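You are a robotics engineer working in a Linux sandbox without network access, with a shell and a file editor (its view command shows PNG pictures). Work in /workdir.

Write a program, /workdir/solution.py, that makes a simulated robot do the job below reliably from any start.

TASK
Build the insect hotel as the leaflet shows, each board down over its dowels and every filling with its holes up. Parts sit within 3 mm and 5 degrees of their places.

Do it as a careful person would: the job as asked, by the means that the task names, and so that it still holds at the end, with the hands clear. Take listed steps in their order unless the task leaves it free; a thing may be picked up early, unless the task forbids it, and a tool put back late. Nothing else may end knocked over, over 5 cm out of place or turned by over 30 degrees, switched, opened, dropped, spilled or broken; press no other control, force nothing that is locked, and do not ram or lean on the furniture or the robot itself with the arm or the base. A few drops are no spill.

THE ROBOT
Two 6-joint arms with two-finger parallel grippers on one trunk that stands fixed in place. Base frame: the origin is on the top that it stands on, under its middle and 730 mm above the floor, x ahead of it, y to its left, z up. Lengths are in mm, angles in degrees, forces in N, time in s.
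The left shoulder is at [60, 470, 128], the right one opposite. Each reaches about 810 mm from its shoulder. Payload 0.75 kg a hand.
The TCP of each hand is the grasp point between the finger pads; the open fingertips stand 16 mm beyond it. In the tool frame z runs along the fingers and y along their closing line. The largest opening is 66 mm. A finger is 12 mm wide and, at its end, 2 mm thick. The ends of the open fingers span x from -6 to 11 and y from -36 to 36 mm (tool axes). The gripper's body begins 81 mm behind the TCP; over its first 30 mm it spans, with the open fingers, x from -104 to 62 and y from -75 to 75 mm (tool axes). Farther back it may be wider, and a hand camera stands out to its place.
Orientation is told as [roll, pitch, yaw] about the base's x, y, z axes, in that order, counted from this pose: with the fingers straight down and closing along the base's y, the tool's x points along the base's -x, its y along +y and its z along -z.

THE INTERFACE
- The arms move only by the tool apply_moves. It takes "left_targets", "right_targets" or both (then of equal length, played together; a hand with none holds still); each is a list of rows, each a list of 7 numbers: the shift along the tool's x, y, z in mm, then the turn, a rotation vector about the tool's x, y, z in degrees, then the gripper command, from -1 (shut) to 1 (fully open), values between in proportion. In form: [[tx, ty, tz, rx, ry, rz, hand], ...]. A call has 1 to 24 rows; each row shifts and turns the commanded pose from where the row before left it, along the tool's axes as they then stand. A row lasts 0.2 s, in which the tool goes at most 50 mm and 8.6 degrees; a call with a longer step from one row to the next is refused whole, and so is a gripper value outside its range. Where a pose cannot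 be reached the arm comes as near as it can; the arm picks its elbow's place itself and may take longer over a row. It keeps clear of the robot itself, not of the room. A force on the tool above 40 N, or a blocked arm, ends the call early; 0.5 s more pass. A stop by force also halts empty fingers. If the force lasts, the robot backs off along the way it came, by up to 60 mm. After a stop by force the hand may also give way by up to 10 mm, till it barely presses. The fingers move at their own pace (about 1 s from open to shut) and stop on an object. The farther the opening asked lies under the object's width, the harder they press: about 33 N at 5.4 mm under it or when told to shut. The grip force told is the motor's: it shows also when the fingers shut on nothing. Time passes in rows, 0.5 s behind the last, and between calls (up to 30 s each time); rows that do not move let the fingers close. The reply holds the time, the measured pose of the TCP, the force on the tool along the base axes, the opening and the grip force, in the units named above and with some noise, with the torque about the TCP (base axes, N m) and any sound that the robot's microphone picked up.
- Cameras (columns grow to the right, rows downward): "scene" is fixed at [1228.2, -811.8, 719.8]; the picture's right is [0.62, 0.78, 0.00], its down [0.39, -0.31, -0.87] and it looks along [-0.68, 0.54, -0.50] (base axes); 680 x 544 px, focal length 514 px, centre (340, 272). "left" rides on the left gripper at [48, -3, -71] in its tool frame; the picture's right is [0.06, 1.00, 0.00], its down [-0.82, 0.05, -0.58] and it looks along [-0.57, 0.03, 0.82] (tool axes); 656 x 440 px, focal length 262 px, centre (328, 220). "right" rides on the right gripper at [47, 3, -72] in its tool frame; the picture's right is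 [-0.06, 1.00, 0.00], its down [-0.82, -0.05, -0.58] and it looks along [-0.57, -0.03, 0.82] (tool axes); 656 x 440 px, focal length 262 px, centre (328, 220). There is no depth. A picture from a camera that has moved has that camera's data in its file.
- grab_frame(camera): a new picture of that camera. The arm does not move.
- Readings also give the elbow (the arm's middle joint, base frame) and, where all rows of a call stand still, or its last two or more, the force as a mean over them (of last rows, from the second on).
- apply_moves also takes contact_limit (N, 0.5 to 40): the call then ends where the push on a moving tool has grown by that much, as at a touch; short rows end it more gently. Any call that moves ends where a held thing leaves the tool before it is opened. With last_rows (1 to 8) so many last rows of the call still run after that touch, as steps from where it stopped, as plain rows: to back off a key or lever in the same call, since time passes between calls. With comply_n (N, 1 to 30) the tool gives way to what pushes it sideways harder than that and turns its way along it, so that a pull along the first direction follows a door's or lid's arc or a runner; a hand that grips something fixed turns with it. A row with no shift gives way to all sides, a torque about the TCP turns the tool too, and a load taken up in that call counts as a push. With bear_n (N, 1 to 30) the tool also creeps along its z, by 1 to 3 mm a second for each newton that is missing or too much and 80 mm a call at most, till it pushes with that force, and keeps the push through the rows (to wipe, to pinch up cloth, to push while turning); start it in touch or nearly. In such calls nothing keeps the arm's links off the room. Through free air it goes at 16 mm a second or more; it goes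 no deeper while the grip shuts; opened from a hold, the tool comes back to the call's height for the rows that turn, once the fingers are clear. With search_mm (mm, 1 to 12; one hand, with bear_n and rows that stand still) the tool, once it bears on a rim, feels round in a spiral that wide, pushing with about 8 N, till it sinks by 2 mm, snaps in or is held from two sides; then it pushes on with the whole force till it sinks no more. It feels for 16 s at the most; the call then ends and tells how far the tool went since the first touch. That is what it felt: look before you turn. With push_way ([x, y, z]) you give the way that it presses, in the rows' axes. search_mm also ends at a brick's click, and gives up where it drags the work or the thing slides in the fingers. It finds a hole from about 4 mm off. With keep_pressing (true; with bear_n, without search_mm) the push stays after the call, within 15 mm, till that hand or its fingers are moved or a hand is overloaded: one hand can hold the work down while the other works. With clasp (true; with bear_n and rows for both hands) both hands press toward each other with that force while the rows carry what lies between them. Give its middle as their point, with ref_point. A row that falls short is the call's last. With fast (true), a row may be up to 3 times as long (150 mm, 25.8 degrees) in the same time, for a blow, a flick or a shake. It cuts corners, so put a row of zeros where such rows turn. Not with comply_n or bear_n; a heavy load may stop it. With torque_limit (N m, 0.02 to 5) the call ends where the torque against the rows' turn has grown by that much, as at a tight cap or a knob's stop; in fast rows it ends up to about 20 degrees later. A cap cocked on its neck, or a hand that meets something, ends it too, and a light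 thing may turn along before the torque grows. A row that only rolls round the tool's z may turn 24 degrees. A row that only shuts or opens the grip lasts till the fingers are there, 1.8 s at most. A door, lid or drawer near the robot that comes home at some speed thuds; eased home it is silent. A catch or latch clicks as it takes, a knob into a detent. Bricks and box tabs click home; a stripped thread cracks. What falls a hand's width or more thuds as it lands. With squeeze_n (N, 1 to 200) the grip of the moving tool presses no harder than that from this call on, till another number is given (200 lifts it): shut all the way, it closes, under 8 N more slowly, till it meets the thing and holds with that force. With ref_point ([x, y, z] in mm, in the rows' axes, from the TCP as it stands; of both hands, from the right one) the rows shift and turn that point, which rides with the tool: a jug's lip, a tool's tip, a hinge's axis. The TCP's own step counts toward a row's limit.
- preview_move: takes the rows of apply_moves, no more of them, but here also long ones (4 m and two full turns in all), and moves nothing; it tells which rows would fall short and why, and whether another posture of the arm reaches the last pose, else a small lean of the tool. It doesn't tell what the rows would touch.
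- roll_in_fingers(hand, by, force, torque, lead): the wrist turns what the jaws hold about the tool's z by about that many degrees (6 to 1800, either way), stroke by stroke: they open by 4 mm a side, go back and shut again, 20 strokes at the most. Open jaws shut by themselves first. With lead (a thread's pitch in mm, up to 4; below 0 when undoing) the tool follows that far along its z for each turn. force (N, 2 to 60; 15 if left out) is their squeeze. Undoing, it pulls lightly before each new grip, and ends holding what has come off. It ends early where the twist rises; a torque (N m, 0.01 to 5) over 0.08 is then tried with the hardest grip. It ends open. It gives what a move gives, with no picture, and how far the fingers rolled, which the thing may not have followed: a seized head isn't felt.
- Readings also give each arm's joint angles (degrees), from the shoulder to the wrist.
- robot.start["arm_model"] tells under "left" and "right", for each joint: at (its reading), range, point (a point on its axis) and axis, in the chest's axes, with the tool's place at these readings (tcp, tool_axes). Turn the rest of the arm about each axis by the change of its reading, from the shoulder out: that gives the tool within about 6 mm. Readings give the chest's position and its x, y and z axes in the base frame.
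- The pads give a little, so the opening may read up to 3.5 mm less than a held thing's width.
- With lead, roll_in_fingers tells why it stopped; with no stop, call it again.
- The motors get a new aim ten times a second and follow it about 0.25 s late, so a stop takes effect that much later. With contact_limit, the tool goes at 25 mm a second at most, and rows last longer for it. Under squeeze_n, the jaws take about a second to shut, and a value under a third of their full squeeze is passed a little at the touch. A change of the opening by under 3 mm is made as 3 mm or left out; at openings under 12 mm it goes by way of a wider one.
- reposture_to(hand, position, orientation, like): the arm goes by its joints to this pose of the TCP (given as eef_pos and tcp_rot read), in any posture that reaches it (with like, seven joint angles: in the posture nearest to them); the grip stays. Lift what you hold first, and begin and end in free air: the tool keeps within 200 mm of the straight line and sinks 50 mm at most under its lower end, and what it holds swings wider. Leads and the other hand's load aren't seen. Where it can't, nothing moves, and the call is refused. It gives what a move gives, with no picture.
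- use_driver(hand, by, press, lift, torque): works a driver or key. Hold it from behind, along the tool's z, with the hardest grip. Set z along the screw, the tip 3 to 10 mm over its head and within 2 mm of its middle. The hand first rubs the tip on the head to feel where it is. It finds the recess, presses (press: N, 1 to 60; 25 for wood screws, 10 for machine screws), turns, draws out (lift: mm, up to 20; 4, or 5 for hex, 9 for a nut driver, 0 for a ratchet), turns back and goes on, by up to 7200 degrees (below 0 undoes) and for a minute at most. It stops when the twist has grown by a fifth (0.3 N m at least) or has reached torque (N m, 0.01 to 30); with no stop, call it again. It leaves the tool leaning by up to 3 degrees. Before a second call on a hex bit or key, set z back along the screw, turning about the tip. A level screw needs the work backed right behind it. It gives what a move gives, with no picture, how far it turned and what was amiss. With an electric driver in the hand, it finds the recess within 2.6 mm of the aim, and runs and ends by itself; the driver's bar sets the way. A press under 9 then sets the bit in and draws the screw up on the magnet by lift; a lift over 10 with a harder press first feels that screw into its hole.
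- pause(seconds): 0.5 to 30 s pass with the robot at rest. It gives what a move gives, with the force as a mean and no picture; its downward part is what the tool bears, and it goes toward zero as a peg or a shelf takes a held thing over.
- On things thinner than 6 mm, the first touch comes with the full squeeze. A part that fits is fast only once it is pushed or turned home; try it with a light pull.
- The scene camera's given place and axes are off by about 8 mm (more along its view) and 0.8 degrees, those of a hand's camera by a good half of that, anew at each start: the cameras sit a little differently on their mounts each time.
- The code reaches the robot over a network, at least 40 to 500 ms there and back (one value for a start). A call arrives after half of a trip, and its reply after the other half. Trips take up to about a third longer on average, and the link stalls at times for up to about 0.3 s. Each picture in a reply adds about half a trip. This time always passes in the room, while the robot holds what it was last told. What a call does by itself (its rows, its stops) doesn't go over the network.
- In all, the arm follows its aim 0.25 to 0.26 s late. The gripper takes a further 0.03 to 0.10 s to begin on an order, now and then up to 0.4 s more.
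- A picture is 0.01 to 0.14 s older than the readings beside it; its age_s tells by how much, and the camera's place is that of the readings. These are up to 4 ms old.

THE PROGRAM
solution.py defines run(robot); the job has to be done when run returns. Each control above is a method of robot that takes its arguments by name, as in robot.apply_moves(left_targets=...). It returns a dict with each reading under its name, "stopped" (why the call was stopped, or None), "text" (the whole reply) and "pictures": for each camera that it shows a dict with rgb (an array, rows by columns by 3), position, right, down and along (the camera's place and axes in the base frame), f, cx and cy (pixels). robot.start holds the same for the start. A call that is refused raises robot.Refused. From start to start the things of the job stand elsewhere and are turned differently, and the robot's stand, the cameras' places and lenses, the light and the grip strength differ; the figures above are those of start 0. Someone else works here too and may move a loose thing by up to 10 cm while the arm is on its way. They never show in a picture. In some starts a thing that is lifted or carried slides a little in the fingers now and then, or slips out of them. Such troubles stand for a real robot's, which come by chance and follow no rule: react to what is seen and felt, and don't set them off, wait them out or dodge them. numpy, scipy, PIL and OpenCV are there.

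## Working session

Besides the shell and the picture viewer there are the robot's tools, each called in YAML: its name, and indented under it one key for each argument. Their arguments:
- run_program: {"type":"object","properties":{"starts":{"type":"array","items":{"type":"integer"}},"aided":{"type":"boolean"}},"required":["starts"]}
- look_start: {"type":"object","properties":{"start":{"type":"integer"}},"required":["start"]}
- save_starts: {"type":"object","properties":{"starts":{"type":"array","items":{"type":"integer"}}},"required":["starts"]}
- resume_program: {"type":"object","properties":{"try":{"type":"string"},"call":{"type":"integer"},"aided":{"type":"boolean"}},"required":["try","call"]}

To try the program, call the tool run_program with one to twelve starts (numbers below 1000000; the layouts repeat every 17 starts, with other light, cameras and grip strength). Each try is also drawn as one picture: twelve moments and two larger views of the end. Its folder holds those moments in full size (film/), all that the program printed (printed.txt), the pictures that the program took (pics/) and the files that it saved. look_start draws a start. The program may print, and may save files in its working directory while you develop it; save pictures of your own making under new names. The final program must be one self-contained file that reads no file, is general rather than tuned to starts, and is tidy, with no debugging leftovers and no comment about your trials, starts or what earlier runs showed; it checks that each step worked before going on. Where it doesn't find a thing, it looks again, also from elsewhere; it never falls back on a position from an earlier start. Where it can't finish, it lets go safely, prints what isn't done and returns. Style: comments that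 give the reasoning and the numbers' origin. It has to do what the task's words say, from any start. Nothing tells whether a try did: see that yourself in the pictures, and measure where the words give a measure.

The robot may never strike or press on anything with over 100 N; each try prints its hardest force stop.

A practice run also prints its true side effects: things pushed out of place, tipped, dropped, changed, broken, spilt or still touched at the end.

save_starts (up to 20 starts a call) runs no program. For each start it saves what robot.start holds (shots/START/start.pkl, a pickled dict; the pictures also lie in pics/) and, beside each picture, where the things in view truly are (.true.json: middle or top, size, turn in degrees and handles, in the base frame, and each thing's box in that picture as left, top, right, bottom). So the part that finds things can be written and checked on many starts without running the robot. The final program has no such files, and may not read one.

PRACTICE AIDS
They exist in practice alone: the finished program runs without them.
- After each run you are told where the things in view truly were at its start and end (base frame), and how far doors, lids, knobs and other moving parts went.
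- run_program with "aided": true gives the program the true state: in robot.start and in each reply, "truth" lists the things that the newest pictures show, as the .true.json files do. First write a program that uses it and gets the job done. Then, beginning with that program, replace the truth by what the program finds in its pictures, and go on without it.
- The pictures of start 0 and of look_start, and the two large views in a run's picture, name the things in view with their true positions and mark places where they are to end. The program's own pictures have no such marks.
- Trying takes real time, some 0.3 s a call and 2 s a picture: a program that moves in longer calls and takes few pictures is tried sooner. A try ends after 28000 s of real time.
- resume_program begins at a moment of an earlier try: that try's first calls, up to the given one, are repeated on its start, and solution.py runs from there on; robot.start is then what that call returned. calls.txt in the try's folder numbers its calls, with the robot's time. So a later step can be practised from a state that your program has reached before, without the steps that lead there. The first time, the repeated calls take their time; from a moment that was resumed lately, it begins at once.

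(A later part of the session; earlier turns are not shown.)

```bash
cd /workdir; cat src/60_job.py
```

```text
# ---------------------------------------------------------------------------------------------
# The job
# ---------------------------------------------------------------------------------------------

STUCK = 4000        # a cost beyond that of any drag: half of what a place costs where the work can't go on


class Job:
    def __init__(self, robot):
        self.robot = robot
        self.left, self.right = Arm(robot, 'left'), Arm(robot, 'right')
        self.arm = self.right       # the arm at work; the other one is parked
        self.hotel = self.leaflet = None
        self.mats, self.loose = [], []
        self.places = []            # of the two mats, and where the hotel stood at first
        self.bench = None           # the corners of what is known to be bench top
        self.built = []             # the parts that are in place, posed in the hotel's frame
        self.todo = list(range(len(GOALS)))
        self.lost = None            # where a part was last before it went missing
        self.leaflet_home = None    # set while the leaflet is pushed aside
        self.failures = 0           # of the step at hand

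    def scene(self, *without):
        things = [self.hotel, self.leaflet, POST, *self.mats, *self.loose]
        return [thing for thing in things if thing and thing not in without]

    def middle(self):
        return place(self.hotel.T, MIDDLE)

    # --- Getting to know the bench ---

    def high(self, arm, heading, radius=400):
        """A pose above everything on the bench, with the upper arm upright."""
        return tool(SHOULDER[arm.side] * [1, 1, 0] + rot('Z', heading) @ (radius, 0, 315), heading, -4)

    def park(self, arm):
        T = self.high(arm, 15 if arm is self.left else -15, 330)
        if norm(arm.T[:3, 3] - T[:3, 3]) > 50:
            arm.travel(T, self.scene(), rest=0)

    def use(self, arm):
        self.park(self.left if arm is self.right else self.right)
        self.arm = arm

    def sight(self, arm, shot):
        """The hotel as one picture shows it, in the form that calibrate takes."""
        view = arm.view(*shot)
        fit = refit(self.hotel, [view], self.scene(), (8, 8, 8, 2, 2, 2)) if self.hotel else find_base(view, (450, 0))
        if fit.share > 0.5 and fit.count > (100 if self.hotel else 300):
            return arm, shot[1], inv(view.T) @ fit.T, fit.info
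        return None

    def prepare(self):
        """Finds the back board, learns from it how arms and cameras truly stand, and maps the bench."""
        arms, shots, sightings = [self.right, self.left], [], []
        self.hotel = self.leaflet = None
        for arm in arms:
            arm.offsets = np.zeros(6)
            arm.rise(max(1, 330 - arm.T[2, 3]))
            for aside in np.array((0, -14, 14, -28, 28)) + wrap(5 * self.failures, 14):
                arm.travel(self.high(arm, arm.heading((450, 0)) + aside, 400 + wrap(37 * self.failures, 100)), [POST])
                shots.append((arm, arm.snap()))
                arm.fingers = fit_fingers(shots[-1][1][0], MOUNT[arm.side], arm.opening)
                arm.mount = inv(arm.fingers.T)
                arm.balance = colour_cast([arm.view(*shots[-1][1])])
                sighting = self.sight(*shots[-1])
                if sighting:
                    sightings.append(sighting)
                    break
            else:
                raise Trouble('the back board is not to be seen')
            self.park(arm)
        self.hotel = Thing(BARE, calibrate(arms, sightings, arm.pose_at(sighting[1]) @ arm.mount @ sighting[2]), 'hotel')
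        picture = self.robot.grab_frame(camera='scene')['pictures']['scene']
        room = View(picture, camera_pose(picture), colour_cast([View(picture, camera_pose(picture))], self.hotel))
        views = [arm.view(*shot) for arm, shot in shots]
        T, score = find_leaflet(views + [room], pose(self.middle() - 170 * X), 300, 90)
        self.leaflet = Thing(LEAFLET, T, 'leaflet')
        for arm in arms[::-1]:
            # Views that differ in distance, direction and wrist angles tell the joints' offsets apart.
            for distance, swing, tilt, spin in ((330, 40, 10, 0), (200, 50, 25, 0), (170, 0, 35, 25), (200, -50, 25, 0),
                                                (330, -40, 10, 0), (300, 0, 40, -25)):
                T = arm.vantage(self.middle(), distance, self.scene() + self.clutter(), swing, tilt, spin)
                if T is not None:
                    arm.travel(T, self.scene() + self.clutter())
                    shots.append((arm, arm.snap()))
                    sightings += filter(None, [self.sight(*shots[-1])])
            # In the mean of the pictures the fingers stand out against an even ground.
            pictures = [shot[0] for owner, shot in shots if owner is arm]
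            mean = dict(pictures[0], rgb=np.mean([picture['rgb'] for picture in pictures], 0))
            arm.fingers = fit_fingers(mean, MOUNT[arm.side], arm.opening)
            self.hotel.T = calibrate(arms, sightings, self.hotel.T)
            arm.balance = colour_cast([arm.view(*shot) for owner, shot in shots if owner is arm], self.hotel)
            if sum(owner is arm for owner, *_ in sightings) < 4:
                raise Trouble(f'the {arm.side} camera sees the back board too seldom')
            if arm is self.left:
                self.park(arm)
        views = [arm.view(*shot) for arm, shot in shots]
        self.places = spot_mats(views + [room], self.middle())
        self.leaflet.T = find_leaflet(views, self.leaflet.T, *((60, 6) if score > 12 else (300, 90)))[0]
        return True

    def clutter(self):
        """Stands in for parts that have not been found yet: none is higher than this slab."""
        return [Thing(Shape([prism(rectangle(2000, 2000), 0, 70, 'bench', step=2000)]), flat(0, 0, 0))]

    def missing(self, kinds):
        counts = Counter(GOALS[n][0] for n in self.todo if GOALS[n][0] in kinds)
        return counts - Counter(part.kind for part in self.loose)

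    def search(self, centre, kinds, mat=None):
        """Looks over the bench round a place, from ever more sides, till no part of these kinds is missing."""
        arm, views = min(self.left, self.right, key=lambda arm: norm(centre - SHOULDER[arm.side])), []
        self.use(arm)
        looks = [(-60, 110, -15), (-60, -110, 15), (70, -100, -30), (70, 100, 30), (-130, 0, 0), (140, 0, 0),
                 (0, 190, 40), (0, -190, -40), (-20, 30, 70), (-20, -30, -70)]
        for count, (beyond, aside, swing) in enumerate(looks, 1):
            target = centre * [1, 1, 0] + rot('Z', arm.heading(centre)) @ (beyond, aside, 30)
            T = arm.vantage(target, 330 if count < 9 else 250, self.scene() + self.clutter(), swing)
            if T is not None:
                arm.travel(T, self.scene() + self.clutter())
                views.append(arm.look())
            if count < 4 or count % 2 or not views:
                continue
            if mat is not None and (found := find_mat(views, centre, mat)):
                self.mats.append(found)
                mat, centre = None, found.T[:3, 3]
            for thing in self.mats:
                # The mats lie loose and may have been pushed.
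                fit = refit(thing, views, self.scene(), (6, 6, 0.1, 0.01, 0.01, 2))
                if fit.share > 0.4 and fit.count > 100:
                    thing.T = fit.T
            # More pictures may tell better, so all parts there are read anew.
            near = [part for part in self.loose if part.kind in kinds and norm(part.T[:3, 3] - centre) < 260]
            self.loose = [part for part in self.loose if part not in near]
            stances = [stance for stance in STANCES if stance.upright or stance.kind not in BOARDS or count > 6]
            for part in survey(views, self.missing(kinds), self.scene(), centre, 270, stances) + near:
                if self.missing(kinds)[part.kind] and all(overlap(part, other) < 4 for other in self.loose):
                    reading = Reading(part.kind, part.T, views, self.scene())
                    if reading.count < 25 or reading.share > 0.5:
                        self.loose.append(part)
            for kind in self.missing(kinds) if count > 4 and mat is None else ():
                self.loose += filter(None, [rummage(views, kind, self.scene(), centre)])
            if not self.missing(kinds):
                break
        for part in self.loose:
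            # Reeds look alike at both ends. A bundle that has toppled off the mat lies with its top outward.
            if part.kind == 'reeds' and part.T[2, 2] < 0.5 and part.T[:3, 2] @ (part.T[:3, 3] - self.places[1]) < 0:
                part.T = part.T @ flips('reeds')[0]

    def explore(self):
        """Finds the parts on their mats."""
        self.mats, self.places[2:] = [], [self.middle()]
        self.search(self.places[0], BOARDS, RACK)
        self.search(self.places[1], SIZES.keys() - BOARDS.keys(), TRAY)
        self.measure_bench()
        return True

    def measure_bench(self):
        """The two mats lie along the bench, which reaches at least as far as things and arms stand on it."""
        points = np.concatenate([place(thing.T, thing.shape.solids[0].points)[:, :2] for thing in self.scene()]
                                + [circle(100, 12, shoulder[:2]) for shoulder in SHOULDER.values()])
        axes = rot('Z', bearing(self.places[1] - self.places[0]))[:2, :2]
        self.bench = np.array(list(itertools.product(*np.sort(points @ axes, 0)[[0, -1]].T))) @ axes.T

    def find(self, kind):
        """Searches for a missing part: where the parts stood, at the hotel, then all round."""
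        ring = [centre + np.r_[way, 0] for centre in self.places[:2] for way in circle(220, 4)]
        mats = self.places[:2] if kind in BOARDS else self.places[1::-1]
        for centre in mats + [self.middle()] + ring:
            self.search(centre, SIZES)
            if any(part.kind == kind for part in self.loose):
                return
        raise Trouble(f'no {kind} is to be found')

    def locate(self, thing):
        """Finds the hotel or the leaflet anew."""
        centre = place(thing.T, thing.shape.solids[0].centre)
        for arm, distance, swing in itertools.product((self.arm, self.left, self.right), (300, 420), (0, 35, -35)):
            T = arm.vantage(centre, distance + 100 * (thing is self.leaflet), self.scene() + self.clutter(), swing)
            if T is None or self.arm.held:
                continue
            self.use(arm)
            arm.gap = WIDE
            arm.travel(T, self.scene() + self.clutter())
            if thing is self.leaflet:
                T, score = find_leaflet([arm.look()], thing.T, 130, 21)
                found = score > 12
            else:
                fit = hunt(thing, arm.look(), self.scene())
                T, found = fit.T, fit.share > 0.5 and fit.count > 40
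            if found:
                thing.T = T
                return
        raise Trouble(f'the {thing.kind} is not to be found')

    # --- Taking and putting down ---

    def confirm(self, arm, part):
        """Looks at a part from either side, where it shows better than from over it; tells whether it is there."""
        views = self.side_views(arm, place(part.T, part.shape.solids[0].centre), 210, self.scene(), 45)
        fit = refit(part, views, self.scene(), leeway(part.T, 5, 2.5, 8), 2, 0.4)
        if fit.share < 0.55 or fit.count < 25 or self.clashes(part, fit.T):
            return False
        part.T, part.faint = fit.T, True
        return True

    def forget(self, part):
        self.loose.remove(part)
        self.lost = part.T[:3, 3]

    def clashes(self, thing, T):
        return any(overlap(Thing(thing.shape, T), other) > 4.5 for other in self.loose if other is not thing)

    def review(self, arm, thing, neighbours):
        """Measures a thing, and if asked those next to it, from where the hand is now."""
        view = arm.look()
        if thing is self.leaflet:
            thing.T = find_leaflet([view], thing.T, 100, 6)[0]
            return
        lean = 0.7 if thing.kind not in SIZES or thing.kind in BOARDS and thing.T[2, 2] > 0.995 else 2.5
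        fit = refit(thing, [view], self.scene(), leeway(thing.T, 4, lean, 3), 2, 0.4 * (thing in self.loose))
        if fit.count < 20 or fit.share < 0.45 and thing.faint:
            return
        if fit.share < 0.45 or self.clashes(thing, fit.T):
            if thing in self.loose and (thing.faint or not self.confirm(arm, thing)):
                self.forget(thing)
            raise Trouble(f'the {thing.kind} does not show where it was')
        thing.T = fit.T
        if thing in self.loose:
            T = righted(Reading(thing.kind, fit.T, [view], self.scene(thing)), [view], self.scene(thing)).thing.T
            if T[:3, 2] @ fit.T[:3, 2] < 0.5:
                thing.T = T
                raise Trouble(f'the {thing.kind} has its holes elsewhere')
        for other in self.loose if neighbours else ():
            if other is not thing and norm(other.T[:3, 3] - thing.T[:3, 3]) < 110:
                fit = Fit(other, [view], self.scene(), leeway(other.T, 4, 1, 2))
                if fit.share > 0.6 and fit.count > 30:
                    other.T = fit.T

    def seize(self, arm, thing, grip, width, skew=np.eye(4)):
        """Shuts the fingers on a thing, with the tool at this pose in the thing's frame."""
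        self.use(arm)
        T, way = thing.T @ grip @ skew, way_out(thing.T @ grip)
        # Where there is room, the fingers open wider.
        wide = min(open_for(width) + 24, WIDE)
        roomy = thing in self.loose and arm.clearance(arm.joints_for(T), self.scene(thing), wide) > 8
        arm.gap = wide if roomy else open_for(width)
        top = max((place(thing.T, solid.points) @ way).max() for solid in thing.shape.solids)
        over = min(top - place(T, TIP) @ way, 35) + 8
        for far in (True, False):
            T = arm.above(T, over + 12 + 18 * far, way)
            # The camera looks ahead of the fingers, so for a wider view the hand draws back along them.
            options = [nudged(T, np.r_[-40 * Z, 0, 0, 0]), arm.above(T, 35)] * far + [T]
            arm.travel(next((T for T in options if arm.reaches(T, 4) and arm.clearance(arm.joints_for(T), self.scene()) > 10), T),
                       self.scene())
            self.review(arm, thing, far)
            T = thing.T @ grip @ skew
            if not arm.reaches(T, 6) or arm.clearance(arm.joints_for(T), self.scene()) < -2.5:
                raise Trouble(f'the {thing.kind} needs another grip')
        arm.settle(arm.above(T, over, way), *((1.2, 3) if arm.gap > width + 5 else (0.4, 5)))
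        arm.slide(T, 8, tie=0.5)
        if arm.T[2, 3] < T[2, 3] + 7:
            arm.settle(T, 1.5, 2)
        if arm.T[2, 3] > T[2, 3] + 5:
            raise Trouble(f'a finger came down on something at the {thing.kind}')
        # Reeds in a card sleeve are not to be crushed.
< truncated lines 270-605 >
...tion[0])
                    break
        if len(best) == 1:
            raise Trouble(f'the {thing.kind} has no handle within reach')
        _, length, h, arm = best
        self.seize(arm, thing, holds[h], widths[h])
        hold, lead, opening = inv(thing.T) @ arm.T, np.zeros(6), arm.opening
        # The arm is soft, so it is led further by what it lags; it bears down a little, so as to lift nothing.
        for first in [*range(1, length, 2), length - 1]:
            poses = [shifted(T, (thing.T - path[0])[2, 3] * Z - Z) @ hold for T in path[first:min(first + 2, length)]]
            arm.follow([arm.joints_for(twisted(T, lead)) for T in poses], tie=0)
            lag = twist_to(arm.T, poses[-1])
            lead = np.clip(lead + 0.6 * lag * [1, 1, 0, 0, 0, 1], -30, 30)
            # A thing that twists in the fingers changes their opening; it is then taken anew.
            if abs(arm.opening - opening) > 1.2 or norm(lag[:2]) > 25:
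                length = 0
                break
        end = arm.T @ inv(hold)
        thing.T = flat(*end[:2, 3], bearing(end[:, 0]), thing.T[2, 3])
        self.let_go(arm)
        arm.rise(70, way_out(arm.T))
        self.locate(thing)
        return length == len(path)

    def route(self, thing, bound, exact=None):
        """The path to the pose that costs least, the way there included; None if it does not pay to move.

        bound gives a least cost for many poses at once, and exact the true cost of one.
        """
        others = self.scene(thing)
        if thing is self.hotel and self.leaflet_home is not None:
            others.append(Thing(LEAFLET, self.leaflet_home))
        outline, centre = (BASE_OUTLINE, MIDDLE) if thing is self.hotel else (np.array(FOOTPRINT), np.array([-95, 0, 0]))
        # Two round dowels carry little torque, so turning is left till there is a wall to hold.
        turning = 14 if self.built else 350
        poses, costs, before = Floor(place(thing.T, centre), self.bench, others, 45).routes(thing.T, outline, turning)
        ends = np.isfinite(costs)
        here = np.flatnonzero(ends & (before < 0))[0]
        totals = np.full(len(costs), np.inf)
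        totals[ends] = costs[ends] + bound(poses[ends])
        best = (costs[here] + exact(poses[here]) if exact else totals[here]) - 120, here
        marks = poses[:, :2] @ np.c_[outline[:2], (0, 0), (1, 1)].T
        for count in range(400):
            end = totals.argmin()
            # The search goes on for longer while no pose has served at all.
            if totals[end] >= best[0] - 30 or count > 60 and best[0] < STUCK:
                break
            best = min(best, (costs[end] + exact(poses[end]) if exact else totals[end], end))
            totals[norm(marks - marks[end], axis=1).sum(1) < 45] = np.inf
        path = [best[1]]
        while before[path[-1]] >= 0:
            path.append(before[path[-1]])
        if len(path) == 1:
            return None
        # The grid's steps are smoothed by a running mean.
        steps = np.c_[poses[path[::-1], :2] @ np.r_[centre, 1], np.unwrap(bearing(poses[path[::-1], :, 0].T), period=360)]
        steps[1:-1] = (steps[:-2] + steps[1:-1] + steps[2:]) / 3
        return np.array([flat(*step, thing.T[2, 3]) @ pose(-centre) for step in steps])

    def hotel_route(self, arm):
        """Where to drag the hotel so that this arm can put in as many as may be of the next parts."""
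        numbers = [n for n in self.todo if (n < len(WALLS)) == (self.todo[0] < len(WALLS))]
        shoulder, things = SHOULDER[arm.side] * [1, 1, 0], self.scene(self.hotel)

        def total(costs):
            stuck = np.maximum.accumulate(np.isinf(costs))
            return np.where(stuck, 250, 4 * costs).sum(0) + 2 * STUCK * stuck[0]

        def farther(poses):
            """A drag ends up to 12 mm short."""
            poses = poses.copy()
            poses[..., :3, 3] += 12 * unit(poses[..., :3, 3] - shoulder)
            return poses

        def bound(poses):
            # Only the distance from the shoulder and the turn against that direction matter.
            away = poses[:, :3, 3] - shoulder
            polar = np.c_[norm(away, axis=1) / 8, wrap(bearing(poses[:, :, 0].T) - bearing(away.T)) / 7.5].round()
            _, first, index = np.unique(polar, axis=0, return_index=True, return_inverse=True)
            costs = []
            for n in numbers:
                kind, goal = GOALS[n]
                fit = fitting_grips(n)
                strain = put_strain(arm, kind, farther(poses[first])[:, None] @ goal @ GRIPS[kind].T[fit])
                costs.append((strain + GRIPS[kind].cost[fit]).min(1))
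            return total(np.array(costs))[index.ravel()]

        def exact(T):
            # It also ends some degrees off, which the place has to allow for.
            ends = [farther(T), *(twisted(T, np.r_[0, 0, 0, 0, 0, yaw], place(T, MIDDLE)) for yaw in (-6, 6))]
            return np.mean([total(np.array([(put_costs(arm, n, end, things) + GRIPS[GOALS[n][0]].cost).min() for n in numbers]))
                            for end in ([T] if np.allclose(T, self.hotel.T) else ends)])

        return self.route(self.hotel, bound, exact)

    def bring_hotel(self):
        path = self.hotel_route(self.worker())
        return path is None or self.drag(self.hotel, path, hotel_handles(self.built))

    def leaflet_route(self):
        """Where to push the leaflet if it stands in the way of the left upper arm, which lies low when it reaches far."""
        shoulder = SHOULDER['left'][:2]
        ways = unit([point[:2] - shoulder for point in [self.places[2]] + [part.T[:3, 3] for part in self.loose]])
        arm = np.concatenate([shoulder + reach * ways for reach in range(100, 341, 40)])
        edge = np.array([np.r_[y * Y + 300 * LEAN, 1] for y in range(-210, 211, 35)])

        def room(poses):
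            return KDTree(arm).query(np.swapaxes(poses[..., :2, :] @ edge.T, -1, -2))[0].min(-1)

        if room(self.leaflet.T) < 60:
            return self.route(self.leaflet, lambda poses: 30 * np.maximum(95 - room(poses), 0))
        return None

    def clear_leaflet(self):
        path = self.leaflet_route()
        if path is not None:
            self.leaflet_home = self.leaflet.T if self.leaflet_home is None else self.leaflet_home
            self.drag(self.leaflet, path, leaflet_handles())
        return path is None

    def return_leaflet(self):
        def astray(poses):
            corners = np.c_[FOOTPRINT, np.zeros(4), np.ones(4)].T
            return norm((poses - self.leaflet_home)[..., :2, :] @ corners, axis=-2).max(-1)

        if self.leaflet_home is None or astray(self.leaflet.T) < 28:
            self.leaflet_home = None
            return True
        path = self.route(self.leaflet, lambda poses: 30 * astray(poses))
        if path is None:
            raise Trouble('the way back is barred for the leaflet')
        self.drag(self.leaflet, path, leaflet_handles())
        return False

    # --- The steps ---

    def jitter(self, count):
        """After a failure the costs are shaken, so that the next try goes another way."""
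        return np.random.default_rng(self.failures).uniform(0, 8 * self.failures, count)

    def worker(self):
        """The boards stand on the robot's right, the fillings on its left."""
        return self.right if len(self.built) < len(WALLS) else self.left

    def planner(self, arm, part, goal, at_goal, *without):
        return Planner(arm, part, goal, at_goal, self.rests(arm, part), self.scene(part, *without), self.jitter)

    def next_move(self, arm):
        """The best move towards the next goal, or None if the part has only been stirred."""
        n = self.todo[0]
        kind, goal = GOALS[n]
        if self.failures % 4 == 3 or np.isinf(put_costs(arm, n, self.hotel.T, self.scene(self.hotel))).all():
            self.bring_hotel()
        at_goal = put_costs(arm, n, self.hotel.T, self.scene(self.hotel))
        if np.isinf(at_goal).all():
            raise Trouble(f'the place of the {kind} is out of reach')
        parts = [part for part in self.loose if part.kind == kind]
        # One that is stuck in the hotel has to come out before another goes in.
        parts = [part for part in parts if self.on_hotel(part)] or parts
        at_goal += self.jitter(len(at_goal))
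        moves = list(filter(None, (self.planner(arm, part, self.hotel.T @ goal, at_goal).first_move() for part in parts)))
        return min(moves, key=lambda move: move.cost) if moves else self.make_way(parts[self.failures % len(parts)])

    def on_hotel(self, part):
        return depth_in([self.hotel], place(part.T, part.shape.edges[:, 0]) * [1, 1, 0] + THICK / 2 * Z).max() > 3

    def move_aside(self, part, *without):
        """A move by either arm that puts a part down somewhere else, as if these things were not there; or None."""
        anyhow = np.zeros(len(GRIPS[part.kind].T))
        arms = sorted((self.left, self.right), key=lambda arm: arm is not self.worker())
        return next(filter(None, (self.planner(arm, part, np.eye(4), anyhow, *without).cheapest(part.T, 1) for arm in arms)), None)

    def make_way(self, part):
        """For a part that is hard to get at, a move of it or of a neighbour that hinders. Failing that, it is stirred."""
        self.failures += 1
        move = self.move_aside(part)
        near = sorted(self.loose, key=lambda other: norm(other.T[:3, 3] - part.T[:3, 3]))[5:0:-1]
        if not move and self.move_aside(part, *near):
            for other in near:
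                rest = [thing for thing in near if thing is not other]
                near = rest if self.move_aside(part, *rest) else near
            move = next(filter(None, map(self.move_aside, near)), None)
        return move or self.stir(part)

    def stir(self, part):
        """Draws a part some way towards free room and easy reach, with the shut fingertips on top of it."""
        centre = place(part.T, part.shape.solids[0].centre)
        arm = min(self.left, self.right, key=lambda arm: norm(centre - SHOULDER[arm.side]))
        others = [thing for thing in self.scene(part) if thing.kind != 'mat']
        steps = np.pad(circle(50, 16), ((0, 0), (0, 1)))
        costs = self.jitter(16) + 0.5 * abs(norm(centre + steps - SHOULDER[arm.side], axis=1) - 430)
        for share in (0.2, 0.6, 1):
            costs += [max(overlap(Thing(part.shape, shifted(part.T, share * step)), o) for o in others) for step in steps]
        step, line = steps[costs.argmin()], centre + np.outer(range(80), Z)
        self.use(arm)
        self.poke(arm, line[depth_in([part], line) < 0][0], step - 2 * Z, unit(step) - 4 * Z)
        self.forget(part)

    def advance(self):
        """Makes one move towards the next goal; tells whether its part is built in."""
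        kind, arm = GOALS[self.todo[0]][0], self.worker()
        if kind not in BOARDS:
            # Of like fillings the farthest comes first.
            like = [n for n in self.todo if GOALS[n][0] == kind]
            self.todo[:len(like)] = sorted(like, key=lambda n: -norm((self.hotel.T @ GOALS[n][1])[:3, 3] - SHOULDER[arm.side]))
        if self.lost is not None and norm((self.lost - self.middle())[:2]) < 150:
            # What has slipped out of the fingers over the hotel may have fallen into its place.
            self.use(arm)
            if self.check(arm, Thing(SHAPES[kind], GOALS[self.todo[0]][1], kind), 0.62):
                return True
        if self.lost is not None:
            self.search(self.lost, SIZES)
            self.lost = None
        if not any(part.kind == kind for part in self.loose):
            self.find(kind)
        move = self.next_move(arm)
        if not move:
            return False
        self.take(move.arm, move.part, move.grip, move.skew)
        if move.last:
            self.insert(arm, inv(self.hotel.T) @ move.T)
        else:
            self.set_down(move.arm, move.T)
        return move.last

    def lay_aside(self, arm):
        """Puts the held part down at a free spot, upright if that can be done."""
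        rests = self.rests(arm, arm.held)
        holds = rests @ inv(arm.held.T)
        costs = rest_costs(arm, rests, holds) + self.jitter(len(rests))
        for n in np.argsort(costs)[:np.isfinite(costs).sum()]:
            if arm.clearance(arm.joints_for(holds[n]), self.scene()) > 1:
                return self.set_down(arm, rests[n])
        raise Trouble('there is nowhere to put the part down')

    def free_hand(self):
        """Gets the hand empty and well above everything."""
        arm = self.arm
        if arm.held and arm.opening < abs(arm.held.T[1, :3]) @ SIZES[arm.held.kind] / 2:
            arm.held, self.lost = None, arm.T[:3, 3]
        if not arm.held and arm.gap == 0:
            self.let_go(arm)
        if arm.T[2, 3] < 190:
            arm.rise(190 - arm.T[2, 3])
        if arm.held:
            self.lay_aside(arm)
        arm.gap = WIDE
        return True

    def recover(self):
        self.free_hand()
        if self.places:
            self.locate(self.hotel)

    def persist(self, step):
        """Repeats a step till it tells that it is done; after trouble, from a clean state."""
        self.failures, trouble = 0, None
        for _ in range(24):
            try:
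                if trouble:
                    self.recover()
                trouble = None
                if step():
                    return
            except SETBACKS as error:
                print(f'Setback with {len(self.built)} parts built in: {error}')
                self.failures, trouble = self.failures + 1, error
        raise trouble or Trouble('the step does not come to an end')

    def build(self):
        if self.bench is None:
            self.persist(self.prepare)
            self.persist(self.explore)
        while len(self.built) < len(GOALS):
            if len(self.built) == len(WALLS):
                self.persist(self.clear_leaflet)
            if len(self.built) in (0, 1, len(WALLS)):
                self.persist(self.bring_hotel)
            self.persist(self.advance)
        self.persist(self.inspect)

    def finish(self):
        """Frees the hands, puts the leaflet back and parks the arms; gives what could not be done."""
        faults = []
        for step in (self.free_hand, self.return_leaflet, self.withdraw):
            try:
                self.persist(step)
            except SETBACKS as error:
                faults.append(f'{step.__name__.replace("_", " ")}: {error}')
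        return faults

    def withdraw(self):
        self.park(self.left)
        self.park(self.right)
        return True


def run(robot):
    job, faults = Job(robot), []
    try:
        job.build()
    except SETBACKS as error:
        faults.append(f'{error}; not built in: {", ".join(GOALS[n][0] for n in job.todo) or "none"}')
    faults += job.finish()
    print('Not done: ' + '; '.join(faults) if faults else 'The insect hotel is built.')
```

```bash
cd /workdir; sed -n 268,610p src/60_job.py
```

```text
            raise Trouble(f'a finger came down on something at the {thing.kind}')
        # Reeds in a card sleeve are not to be crushed.
        arm.grip(0, squeeze_n=18 if thing.kind == 'reeds' else 200)
        if not max(width - 4.5, 1.5) < arm.opening < width + 3:
            if thing.faint:
                self.forget(thing)
            raise Trouble(f'the fingers missed the {thing.kind}')

    def take(self, arm, part, g, k):
        grips = GRIPS[part.kind]
        self.seize(arm, part, grips.T[g], grips.width[g], SKEWED[k])
        # The fingers centre and square the part; only the misses in their own plane remain.
        miss = offset(part.T @ grips.T[g] @ SKEWED[k], arm.T) * [1, 0, 1, 0, 1, 0]
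        self.loose.remove(part)
        arm.held = Thing(IN_HAND[part.kind], inv(nudged(grips.T[g], miss)), part.kind)
        arm.rise(90)

    def watch(self, arm, spread):
        """Measures how the held part lies in the fingers; gives the picture, the part as it shows, and how well."""
        view, held = arm.look(), arm.held
        # It can slide and swing between the pads, but hardly move across them.
        normal, fits = abs(held.T[1, :3]), []
        for swing in (0, 10, -10, 20, -20, 32, -32):
            part = Thing(held.shape, arm.T @ twisted(held.T, np.r_[0, 0, 0, swing * Y], TIP - 7 * Z), held.kind)
            fit = refit(part, [view], self.scene(), spread * np.r_[3 - 2 * normal, 1 + 3 * normal], 3 / spread, 0.4)
            fits.append((fit.worth - 4 * bool(swing), fit))
            if fits[0][1].share > (0.8 if spread == 1 else 0.6):
                break
        fit = max(fits, key=lambda f: f[0])[1]
        part.T, held.T = fit.T, inv(arm.T) @ fit.T
        return view, part, fit.share > 0.4 or fit.count < 25

    def let_go(self, arm):
        arm.relax()
        arm.grip(min(WIDE, arm.opening + 10))
        arm.held = None

    def rests(self, arm, part):
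        """Poses in which a part can be put down, at some free and level places within easy reach."""
        floor = Floor(SHOULDER[arm.side], self.bench, [thing for thing in self.scene(part) if thing.kind != 'mat'], 5)
        on_mat = np.zeros(floor.room.shape, np.uint8)
        for mat in self.mats:
            floor.paint(on_mat, place(mat.T, mat.shape.foot))
        room = np.minimum(floor.room - 22, np.maximum(floor.distance(on_mat), floor.distance(1 - on_mat)) - 10)
        points = np.dstack([floor.plan.xy, MAT * on_mat])
        # Pine shows better against a mat than against the bench.
        worth = np.minimum(floor.room, 120) + 2 * np.minimum(room - SIZES[part.kind].max() / 2, 0) + 50 * on_mat
        worth -= 0.2 * abs(norm(points - SHOULDER[arm.side] * [1, 1, 0], axis=2) - 450) + 0.08 * norm(points - self.middle(), axis=2)
        # Beside the trunk the arm would be in its own way.
        worth[(room < 25) | (norm(points, axis=2) < 270) | (points[..., 0] < 60)] = -np.inf
        rests, outline = [], SHAPES[part.kind].edges[::4, 0]
        for _ in range(5):
            x, y, z = points[np.unravel_index(worth.argmax(), worth.shape)]
            rests += [flat(x, y, yaw, z) @ rest for stance in STANCES if stance.kind == part.kind and np.isfinite(worth.max())
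                      for rest in stance.rests for yaw in range(0, 360, 20)]
            worth[norm(floor.plan.xy - (x, y), axis=2) < 90] = -np.inf
        return np.reshape([T for T in rests if sample(room, floor.plan.cells(place(T, outline))).min() > 0], (-1, 4, 4))

    def set_down(self, arm, T):
        """Puts the held part down on the bench at this pose."""
        arm.travel(arm.above(T @ inv(arm.held.T), 70), self.scene())
        self.watch(arm, 1)
        arm.slide(shifted(T, 17 * Z) @ inv(arm.held.T))
        arm.settle(shifted(T, 15 * Z) @ inv(arm.held.T), 1.5, 2)
        arm.sink(32)
        part = Thing(SHAPES[arm.held.kind], shifted(T, [0, 0, (arm.T @ arm.held.T)[2, 3] - T[2, 3]]), arm.held.kind)
        self.let_go(arm)
        self.loose.append(part)
        arm.rise(80, unit(Z - arm.T[:3, 2]))

    # --- Building ---

    def entry(self, kind, goal):
        """The small shift at which a part passes its neighbours with the most room, and how high they are."""
        edges = SHAPES[kind].edges[:, 0]
        rim = place(goal, np.r_[edges[edges[:, 2] < 1], SHAPES[kind].foot]) + 40 * Z
        near = [part for part in self.built if depth_in([part], rim).max() > -7]
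        shifts = np.pad(Plan((0, 0), 4, 0.25).xy.reshape(-1, 1, 2), ((0, 0), (0, 0), (0, 1)))
        crowding = 0.03 * norm(shifts[:, 0], axis=1)
        for part in near:
            crowding += np.exp(depth_in([part], (rim + shifts).reshape(-1, 3)).reshape(len(shifts), -1).max(1) / 1.2)
        return shifts[crowding.argmin(), 0], max([SIZES[part.kind][2] for part in near], default=0)

    def track(self, view, hiding, anew=True):
        """Places the hotel by a picture in which these things may hide some of it.

        While the arm keeps its posture, the hotel can only slide; that helps where little of it shows.
        """
        things = self.scene() + hiding
        fit = refit(self.hotel, [view], things, (2, 2, 1.5, 0.4, 0.4, 0.7) if anew else (1.5, 1.5, 0.12, 0.06, 0.06, 0.6))
        if fit.share < 0.6:
            other = hunt(self.hotel, view, things)
            if other.share * min(other.count, fit.count) > (fit.share + 0.08) * fit.count:
                fit = other
        if fit.share < 0.3:
            raise Trouble('the hotel is not where it was')
        self.hotel.T = fit.T

    def aim(self, arm, touched=False, anew=False):
        """Measures the held part and the hotel in one picture; gives the height of the part's foot over the floor."""
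        view, part, seen = self.watch(arm, 1 if touched or anew else 0.2)
        if not seen:
            raise Trouble(f'the {part.kind} does not show in the fingers as it should')
        if anew:
            options = [np.eye(4), *flips(part.kind)]
            holes = np.array([hole_worth(Thing(SHAPES[part.kind], part.T @ flip), [view], []) for flip in options])
            if holes[0] <= 0 and holes.max() > holes[0] + 4:
                arm.held.T = arm.held.T @ options[holes.argmax()]
                raise Trouble(f'the {part.kind} has its holes elsewhere')
        self.track(view, [part], anew)
        return place(inv(self.hotel.T) @ part.T, part.shape.foot)[:, 2].max() - THICK

    def holding(self, arm, T, shift=0):
        """The tool pose that brings the held part to this pose in the hotel's frame."""
        return self.hotel.T @ shifted(T, shift * np.ones(3)) @ inv(arm.held.T)

    def hover(self, arm, T, touched):
        """Takes the held part to a pose in the hotel's frame and measures anew; tells whether it got about there."""
        arm.slide(self.holding(arm, T))
        self.aim(arm, touched)
        foot = arm.held.shape.foot
        return norm(place(arm.T @ arm.held.T, foot) - place(self.hotel.T @ T, foot), axis=1).max() < 9

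    def peck(self, arm, T, top, bottom):
        """Lowers the held part upright. The arm scatters by about as much as the fit allows, so it may take some tries."""
        for attempt in range(7):
            if not self.hover(arm, shifted(T, (top + 2) * Z), attempt > 0):
                break
            feel = rot('Z', 137.5 * attempt) @ X * 0.15 * max(attempt - 2, 0)
            arm.settle(self.holding(arm, T, top * Z + feel), 0.4, 4)
            if arm.sink(top - bottom, attempt) and self.aim(arm, touched=True) < bottom + 6:
                return True
        return False

    def guide(self, arm, goal):
        """The way to the walls that can guide the held part in, and its pose when it touches them.

        That works best towards the robot, so in a cell that place is kept free till the last.
        """
        kind, shoulder = arm.held.kind, place(inv(self.hotel.T), SHOULDER[arm.side]) * [1, 1, 0]
        if kind == 'log':
            return 1.4 * Y, shifted(goal, 2.5 * Y)
        if kind in BOARDS:
            way = goal[:3, 0] * np.sign(goal[:3, 0] @ shoulder)
            return way, shifted(goal, way)
        cell = 33 * np.sign(goal[:3, 3]) * [1, 1, 0]
        free = [GOALS[n][1][:3, 3] for n in self.todo if GOALS[n][0] == kind and norm(GOALS[n][1][:3, 3] - cell) < 27]
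        spot = min(free, key=lambda spot: norm(spot - shoulder))
        way = np.sign(spot - cell + 0.001 * (shoulder - cell)) * [1, 1, 0]
        return way, shifted(goal, spot - goal[:3, 3] + 0.5 * way)

    def lean_in(self, arm, goal, rim):
        """Starts the held part between walls of this height that leave it about a millimetre to spare.

        It dips in with one corner, is drawn against the walls there and rights itself as it goes down.
        """
        way, start = self.guide(arm, goal)
        foot = place(start, arm.held.shape.foot)
        corner, outward = foot[(foot @ way).argmax()], self.hotel.T[:3, :3] @ way

        def at(height, lean, twist):
            T = twisted(start, np.r_[(rim + height) * Z - 2.5 * way, lean * np.cross(Z, way)], corner)
            return twisted(T, np.r_[0, 0, 0, 0, 0, twist])

        # A little wriggling of the wrist finds the right turn for what is square.
        square = arm.held.kind in ('block', 'brick')
        wriggles = 1.5 * square * np.outer((0, 0, 0, 0, 1, 1, -1, -1, 1, 1, -1, -1, 0), np.eye(6)[5])
        for attempt, twist in enumerate(square * np.array((0, 0, 0.8, -0.8))):
            if not self.hover(arm, at(6, 3.5, twist), attempt > 0):
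                break
            arm.settle(self.holding(arm, at(2, 3.5, twist)), 0.8, 3)
            arm.sink(max((arm.T - self.holding(arm, at(-3.5, 3.5, twist)))[2, 3], 1))
            path = np.array([arm.joints_for(self.holding(arm, at(-3 - 1.2 * k, 3.5 - 0.3 * k, twist)))
                             for k in (0, 0, *range(11))])
            # The hotel would slide at some 1.5 N.
            arm.follow(path - path[0] + arm.q + arm.veer(3.2 * outward) + wriggles, rest=2, tie=0, push=0.3 * outward)
            if self.aim(arm, touched=True) < rim - 8:
                return True
            arm.relax()
        return False

    def start_in(self, arm, goal):
        """Lowers the held part past its neighbours' rims, and a board then over its dowels; tells whether it went."""
        kind, hover = arm.held.kind, arm.above(self.holding(arm, goal, 64 * Z), 22)
        # From a little further back the camera sees much more of the hotel.
        back = shifted(hover, -45 * unit(hover[:3, 0] * [-1, -1, 0]))
        arm.travel(back if arm.reaches(back) else hover, self.scene())
        self.aim(arm, anew=True)
        end = self.holding(arm, goal, let_go_height(kind) * Z)
        if not arm.reaches(end, 7) or arm.clearance(arm.joints_for(end), [self.hotel], arm.opening + 8) < -1.5:
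            raise Trouble(f'the {kind} has slid too far in the fingers')
        arm.slide(arm.above(self.holding(arm, goal, 64 * Z), 14), 20, rest=0)
        aside, rim = self.entry(kind, goal)
        if kind in BETWEEN:
            passed = self.lean_in(arm, goal, rim)
        else:
            passed = not rim or self.peck(arm, shifted(goal, aside), rim + 3, 42)
        return passed and (kind not in BOARDS or self.peck(arm, goal, THICK + 3, 3))

    def insert(self, arm, goal):
        """Puts the held part into the hotel. What won't go in is lifted out and measured afresh."""
        kind = arm.held.kind
        for _ in range(3):
            if self.start_in(arm, goal):
                break
            arm.relax()
            arm.rise(max(95 - (arm.T @ arm.held.T)[2, 3], 1))
        else:
            raise Trouble(f'the {kind} does not go in')
        lift = let_go_height(kind)
        while lift and arm.clearance(arm.joints_for(self.holding(arm, goal, (lift - 2) * Z)), [self.hotel], arm.opening + 10) > 0.5:
            lift -= 2
        # Bricks and reeds are pushed against their walls, to leave room for the next.
        corner = np.sign(goal[:3, 3] - 33 * np.sign(goal[:3, 3])) * [1, 1, 0] * (kind in ('brick', 'reeds'))
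        if corner.any():
            arm.slide(self.holding(arm, goal, (lift + 12) * Z - corner), 6, tie=0)
        way = self.hotel.T[:3, :3] @ corner
        path = arm.line(arm.T, self.holding(arm, goal, (lift - 1.5) * Z), 6)
        arm.follow(path + arm.veer(1.5 * way), rest=2, tie=0, push=0.2 * way)
        self.let_go(arm)
        arm.rise(55)
        arm.gap = WIDE
        self.lost = self.middle()
        if not self.check(arm, Thing(SHAPES[kind], goal, kind), 0.5):
            raise Trouble(f'the {kind} is not in its place')

    def side_views(self, arm, target, distance, things, angle):
        """Two views of a point, from either side so that heights tell."""
        views = []
        for swing in (angle, -angle):
            T = arm.vantage(target, distance, things, swing, 18)
            if T is not None:
                arm.travel(T, things)
                views.append(arm.look())
        return views

    def look_into(self, arm, point, distance, hiding, angle=55):
        """Side views of a point of the hotel, posed in its frame."""
        others = [Thing(part.shape, self.hotel.T @ part.T) for part in hiding]
        views = self.side_views(arm, place(self.hotel.T, point), distance, self.scene() + others, angle)
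        for view in views:
            self.track(view, [Thing(part.shape, self.hotel.T @ part.T) for part in hiding])
            view.T = inv(self.hotel.T) @ view.T
        return views

    def measure(self, part, views):
        """Fits a part that is in the hotel; gives the fit, how far the part stands proud, and where it does."""
        rest = Thing(hotel_shape([other for other in self.built if other is not part]), np.eye(4))
        fit = refit(Thing(BUILT_IN[part.kind], part.T, part.kind), views, [rest], (1.5, 1.5, 5, 1, 1, 1.5), 2,
                    0.4 * bool(BUILT_IN[part.kind].solids))
        top = place(fit.T, SHAPES[part.kind].foot * 0.6 + SIZES[part.kind][2] * Z)
        proud = top[:, 2] - THICK - SIZES[part.kind][2]
        return fit, proud.max(), place(self.hotel.T, top[proud > proud.max() - 1.5].mean(0))

    def check(self, arm, part, share):
        """Tells whether at least this share of a part shows in its place; if so, sees that it sits and counts it as built."""
        # The log's dark bark hardly shows against the shade in the gable.
        share *= 0.65 if part.kind == 'log' else 1
        for push in (5, 12, 20, None):
            for distance, angle in ((170, 55), (135, 25)):
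                fit, proud, point = self.measure(part, self.look_into(arm, place(part.T, 50 * Z), distance, [part], angle))
                off = (place(fit.T, 35 * Z) - place(part.T, 35 * Z)) * [1, 1, 0]
                if fit.share > share + 0.05 and fit.count > 20 and norm(off) < 6:
                    break
            if fit.share < share or fit.count < 20:
                return False
            astray = part.kind == 'log' and abs(off[0]) > 1.8 and push
            if proud < 2 and norm(off) < 6 and not astray:
                break
            if push is None or norm(off) > 6:
                self.loose.append(Thing(part.shape, self.hotel.T @ fit.T, part.kind))
                raise Trouble(f'the {part.kind} does not sit')
            if proud < 2:
                self.centre_log(arm, Thing(part.shape, self.hotel.T @ fit.T), off)
            else:
                self.poke(arm, point + 10 * Z, -10 * Z, -push * Z)
        if part.kind not in BOARDS:
            part.T = flat(*place(fit.T, 40 * Z)[:2], bearing(fit.T[:, 0]), THICK)
        self.built.append(part)
        self.todo.pop(0)
        self.hotel.shape, self.lost = hotel_shape(self.built), None
        return True

    def pointing(self, arm, point):
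        """A tool pose in which the shut fingertips are at this point and the hand is clear of the hotel."""
        options = [(swing, tilt) for swing in range(-90, 91, 30) for tilt in range(0, 50, 5)]
        poses = np.array([tool(point, arm.heading(point) + swing, tilt) for swing, tilt in options])
        costs = arm.strain(poses) + arm.strain(shifted(poses, 30 * Z)) + abs(np.array(options)) @ (0.05, 0.2)
        for n in np.flatnonzero(np.isfinite(costs)):
            costs[n] += 20 * max(4 - arm.clearance(arm.joints_for(poses[n]), self.scene(), 0), 0)
        return poses[costs.argmin()]

    def poke(self, arm, point, step, push, aside=np.zeros(3)):
        """Comes down to a point with the shut fingers and goes on by a step, or a little aside, pushing with a force."""
        T, arm.gap = self.pointing(arm, point), 0
        arm.travel(shifted(T, 30 * Z), self.scene())
        arm.slide(shifted(T, 3 * Z), 8)
        arm.settle(T, 1, 2)
        arm.follow(arm.line(arm.T, shifted(T, step), 5) + arm.veer(aside), rest=4, tie=0, push=push)
        arm.relax()
        arm.rise(50)
        arm.gap = WIDE

    def centre_log(self, arm, log, off):
        """Pushes the log out of one of the gable's two sharp corners, where alone it can be over 3 mm off."""
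        corner = self.hotel.T[:3, :3] @ unit((np.sign(off[0]), -0.41, 0))
        point = place(log.T, 44 * Z) + 39 * corner
        gap = -depth_in([log], place(self.pointing(arm, point), hand_points(0))).max()
        self.poke(arm, point, 0 * Z, -0.3 * corner, -(gap + norm(off)) * corner)

    def inspect(self):
        """Looks the finished hotel over and presses down what has come up; tells whether all sits."""
        self.use(self.worker())
        views = self.look_into(self.arm, MIDDLE + 50 * Z, 200, [])
        for part in self.built:
            fit, proud, point = self.measure(part, views)
            if fit.share > 0.6 and proud > 2.5:
                self.poke(self.arm, point + 10 * Z, -10 * Z, -12 * Z)
                return False
        return True

    # --- Dragging ---

    def drag(self, thing, path, handles):
        """Drags a thing along as much of a path as one grip allows; tells whether that was all of it."""
        holds, widths, costs = map(np.array, zip(*handles))
        costs = costs + self.jitter(len(costs))
        options, best = [], (np.inf,)
        for arm in (self.left, self.right):
            strain = arm.strain(path[:, None] @ holds, -1)
            for h, length in enumerate(np.isfinite(strain).cumprod(0).sum(0)):
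                if length > 1:
                    options.append((costs[h] + strain[:length, h].max() - 30 * length, length, h, arm))
        for cost, length, h, arm in sorted(options, key=lambda option: option[0])[:150]:
            for clear in range(length + 1) if cost < best[0] else ():
                if clear == length or arm.clearance(arm.joints_for(path[clear] @ holds[h]), self.scene(thing), 30) < 10:
                    if clear > 1:
                        best = min(best, (cost + 30 * (length - clear), clear, h, arm), key=lambda option: option[0])
                    break
        if len(best) == 1:
            raise Trouble(f'the {thing.kind} has no handle within reach')
        _, length, h, arm = best
        self.seize(arm, thing, holds[h], widths[h])
```

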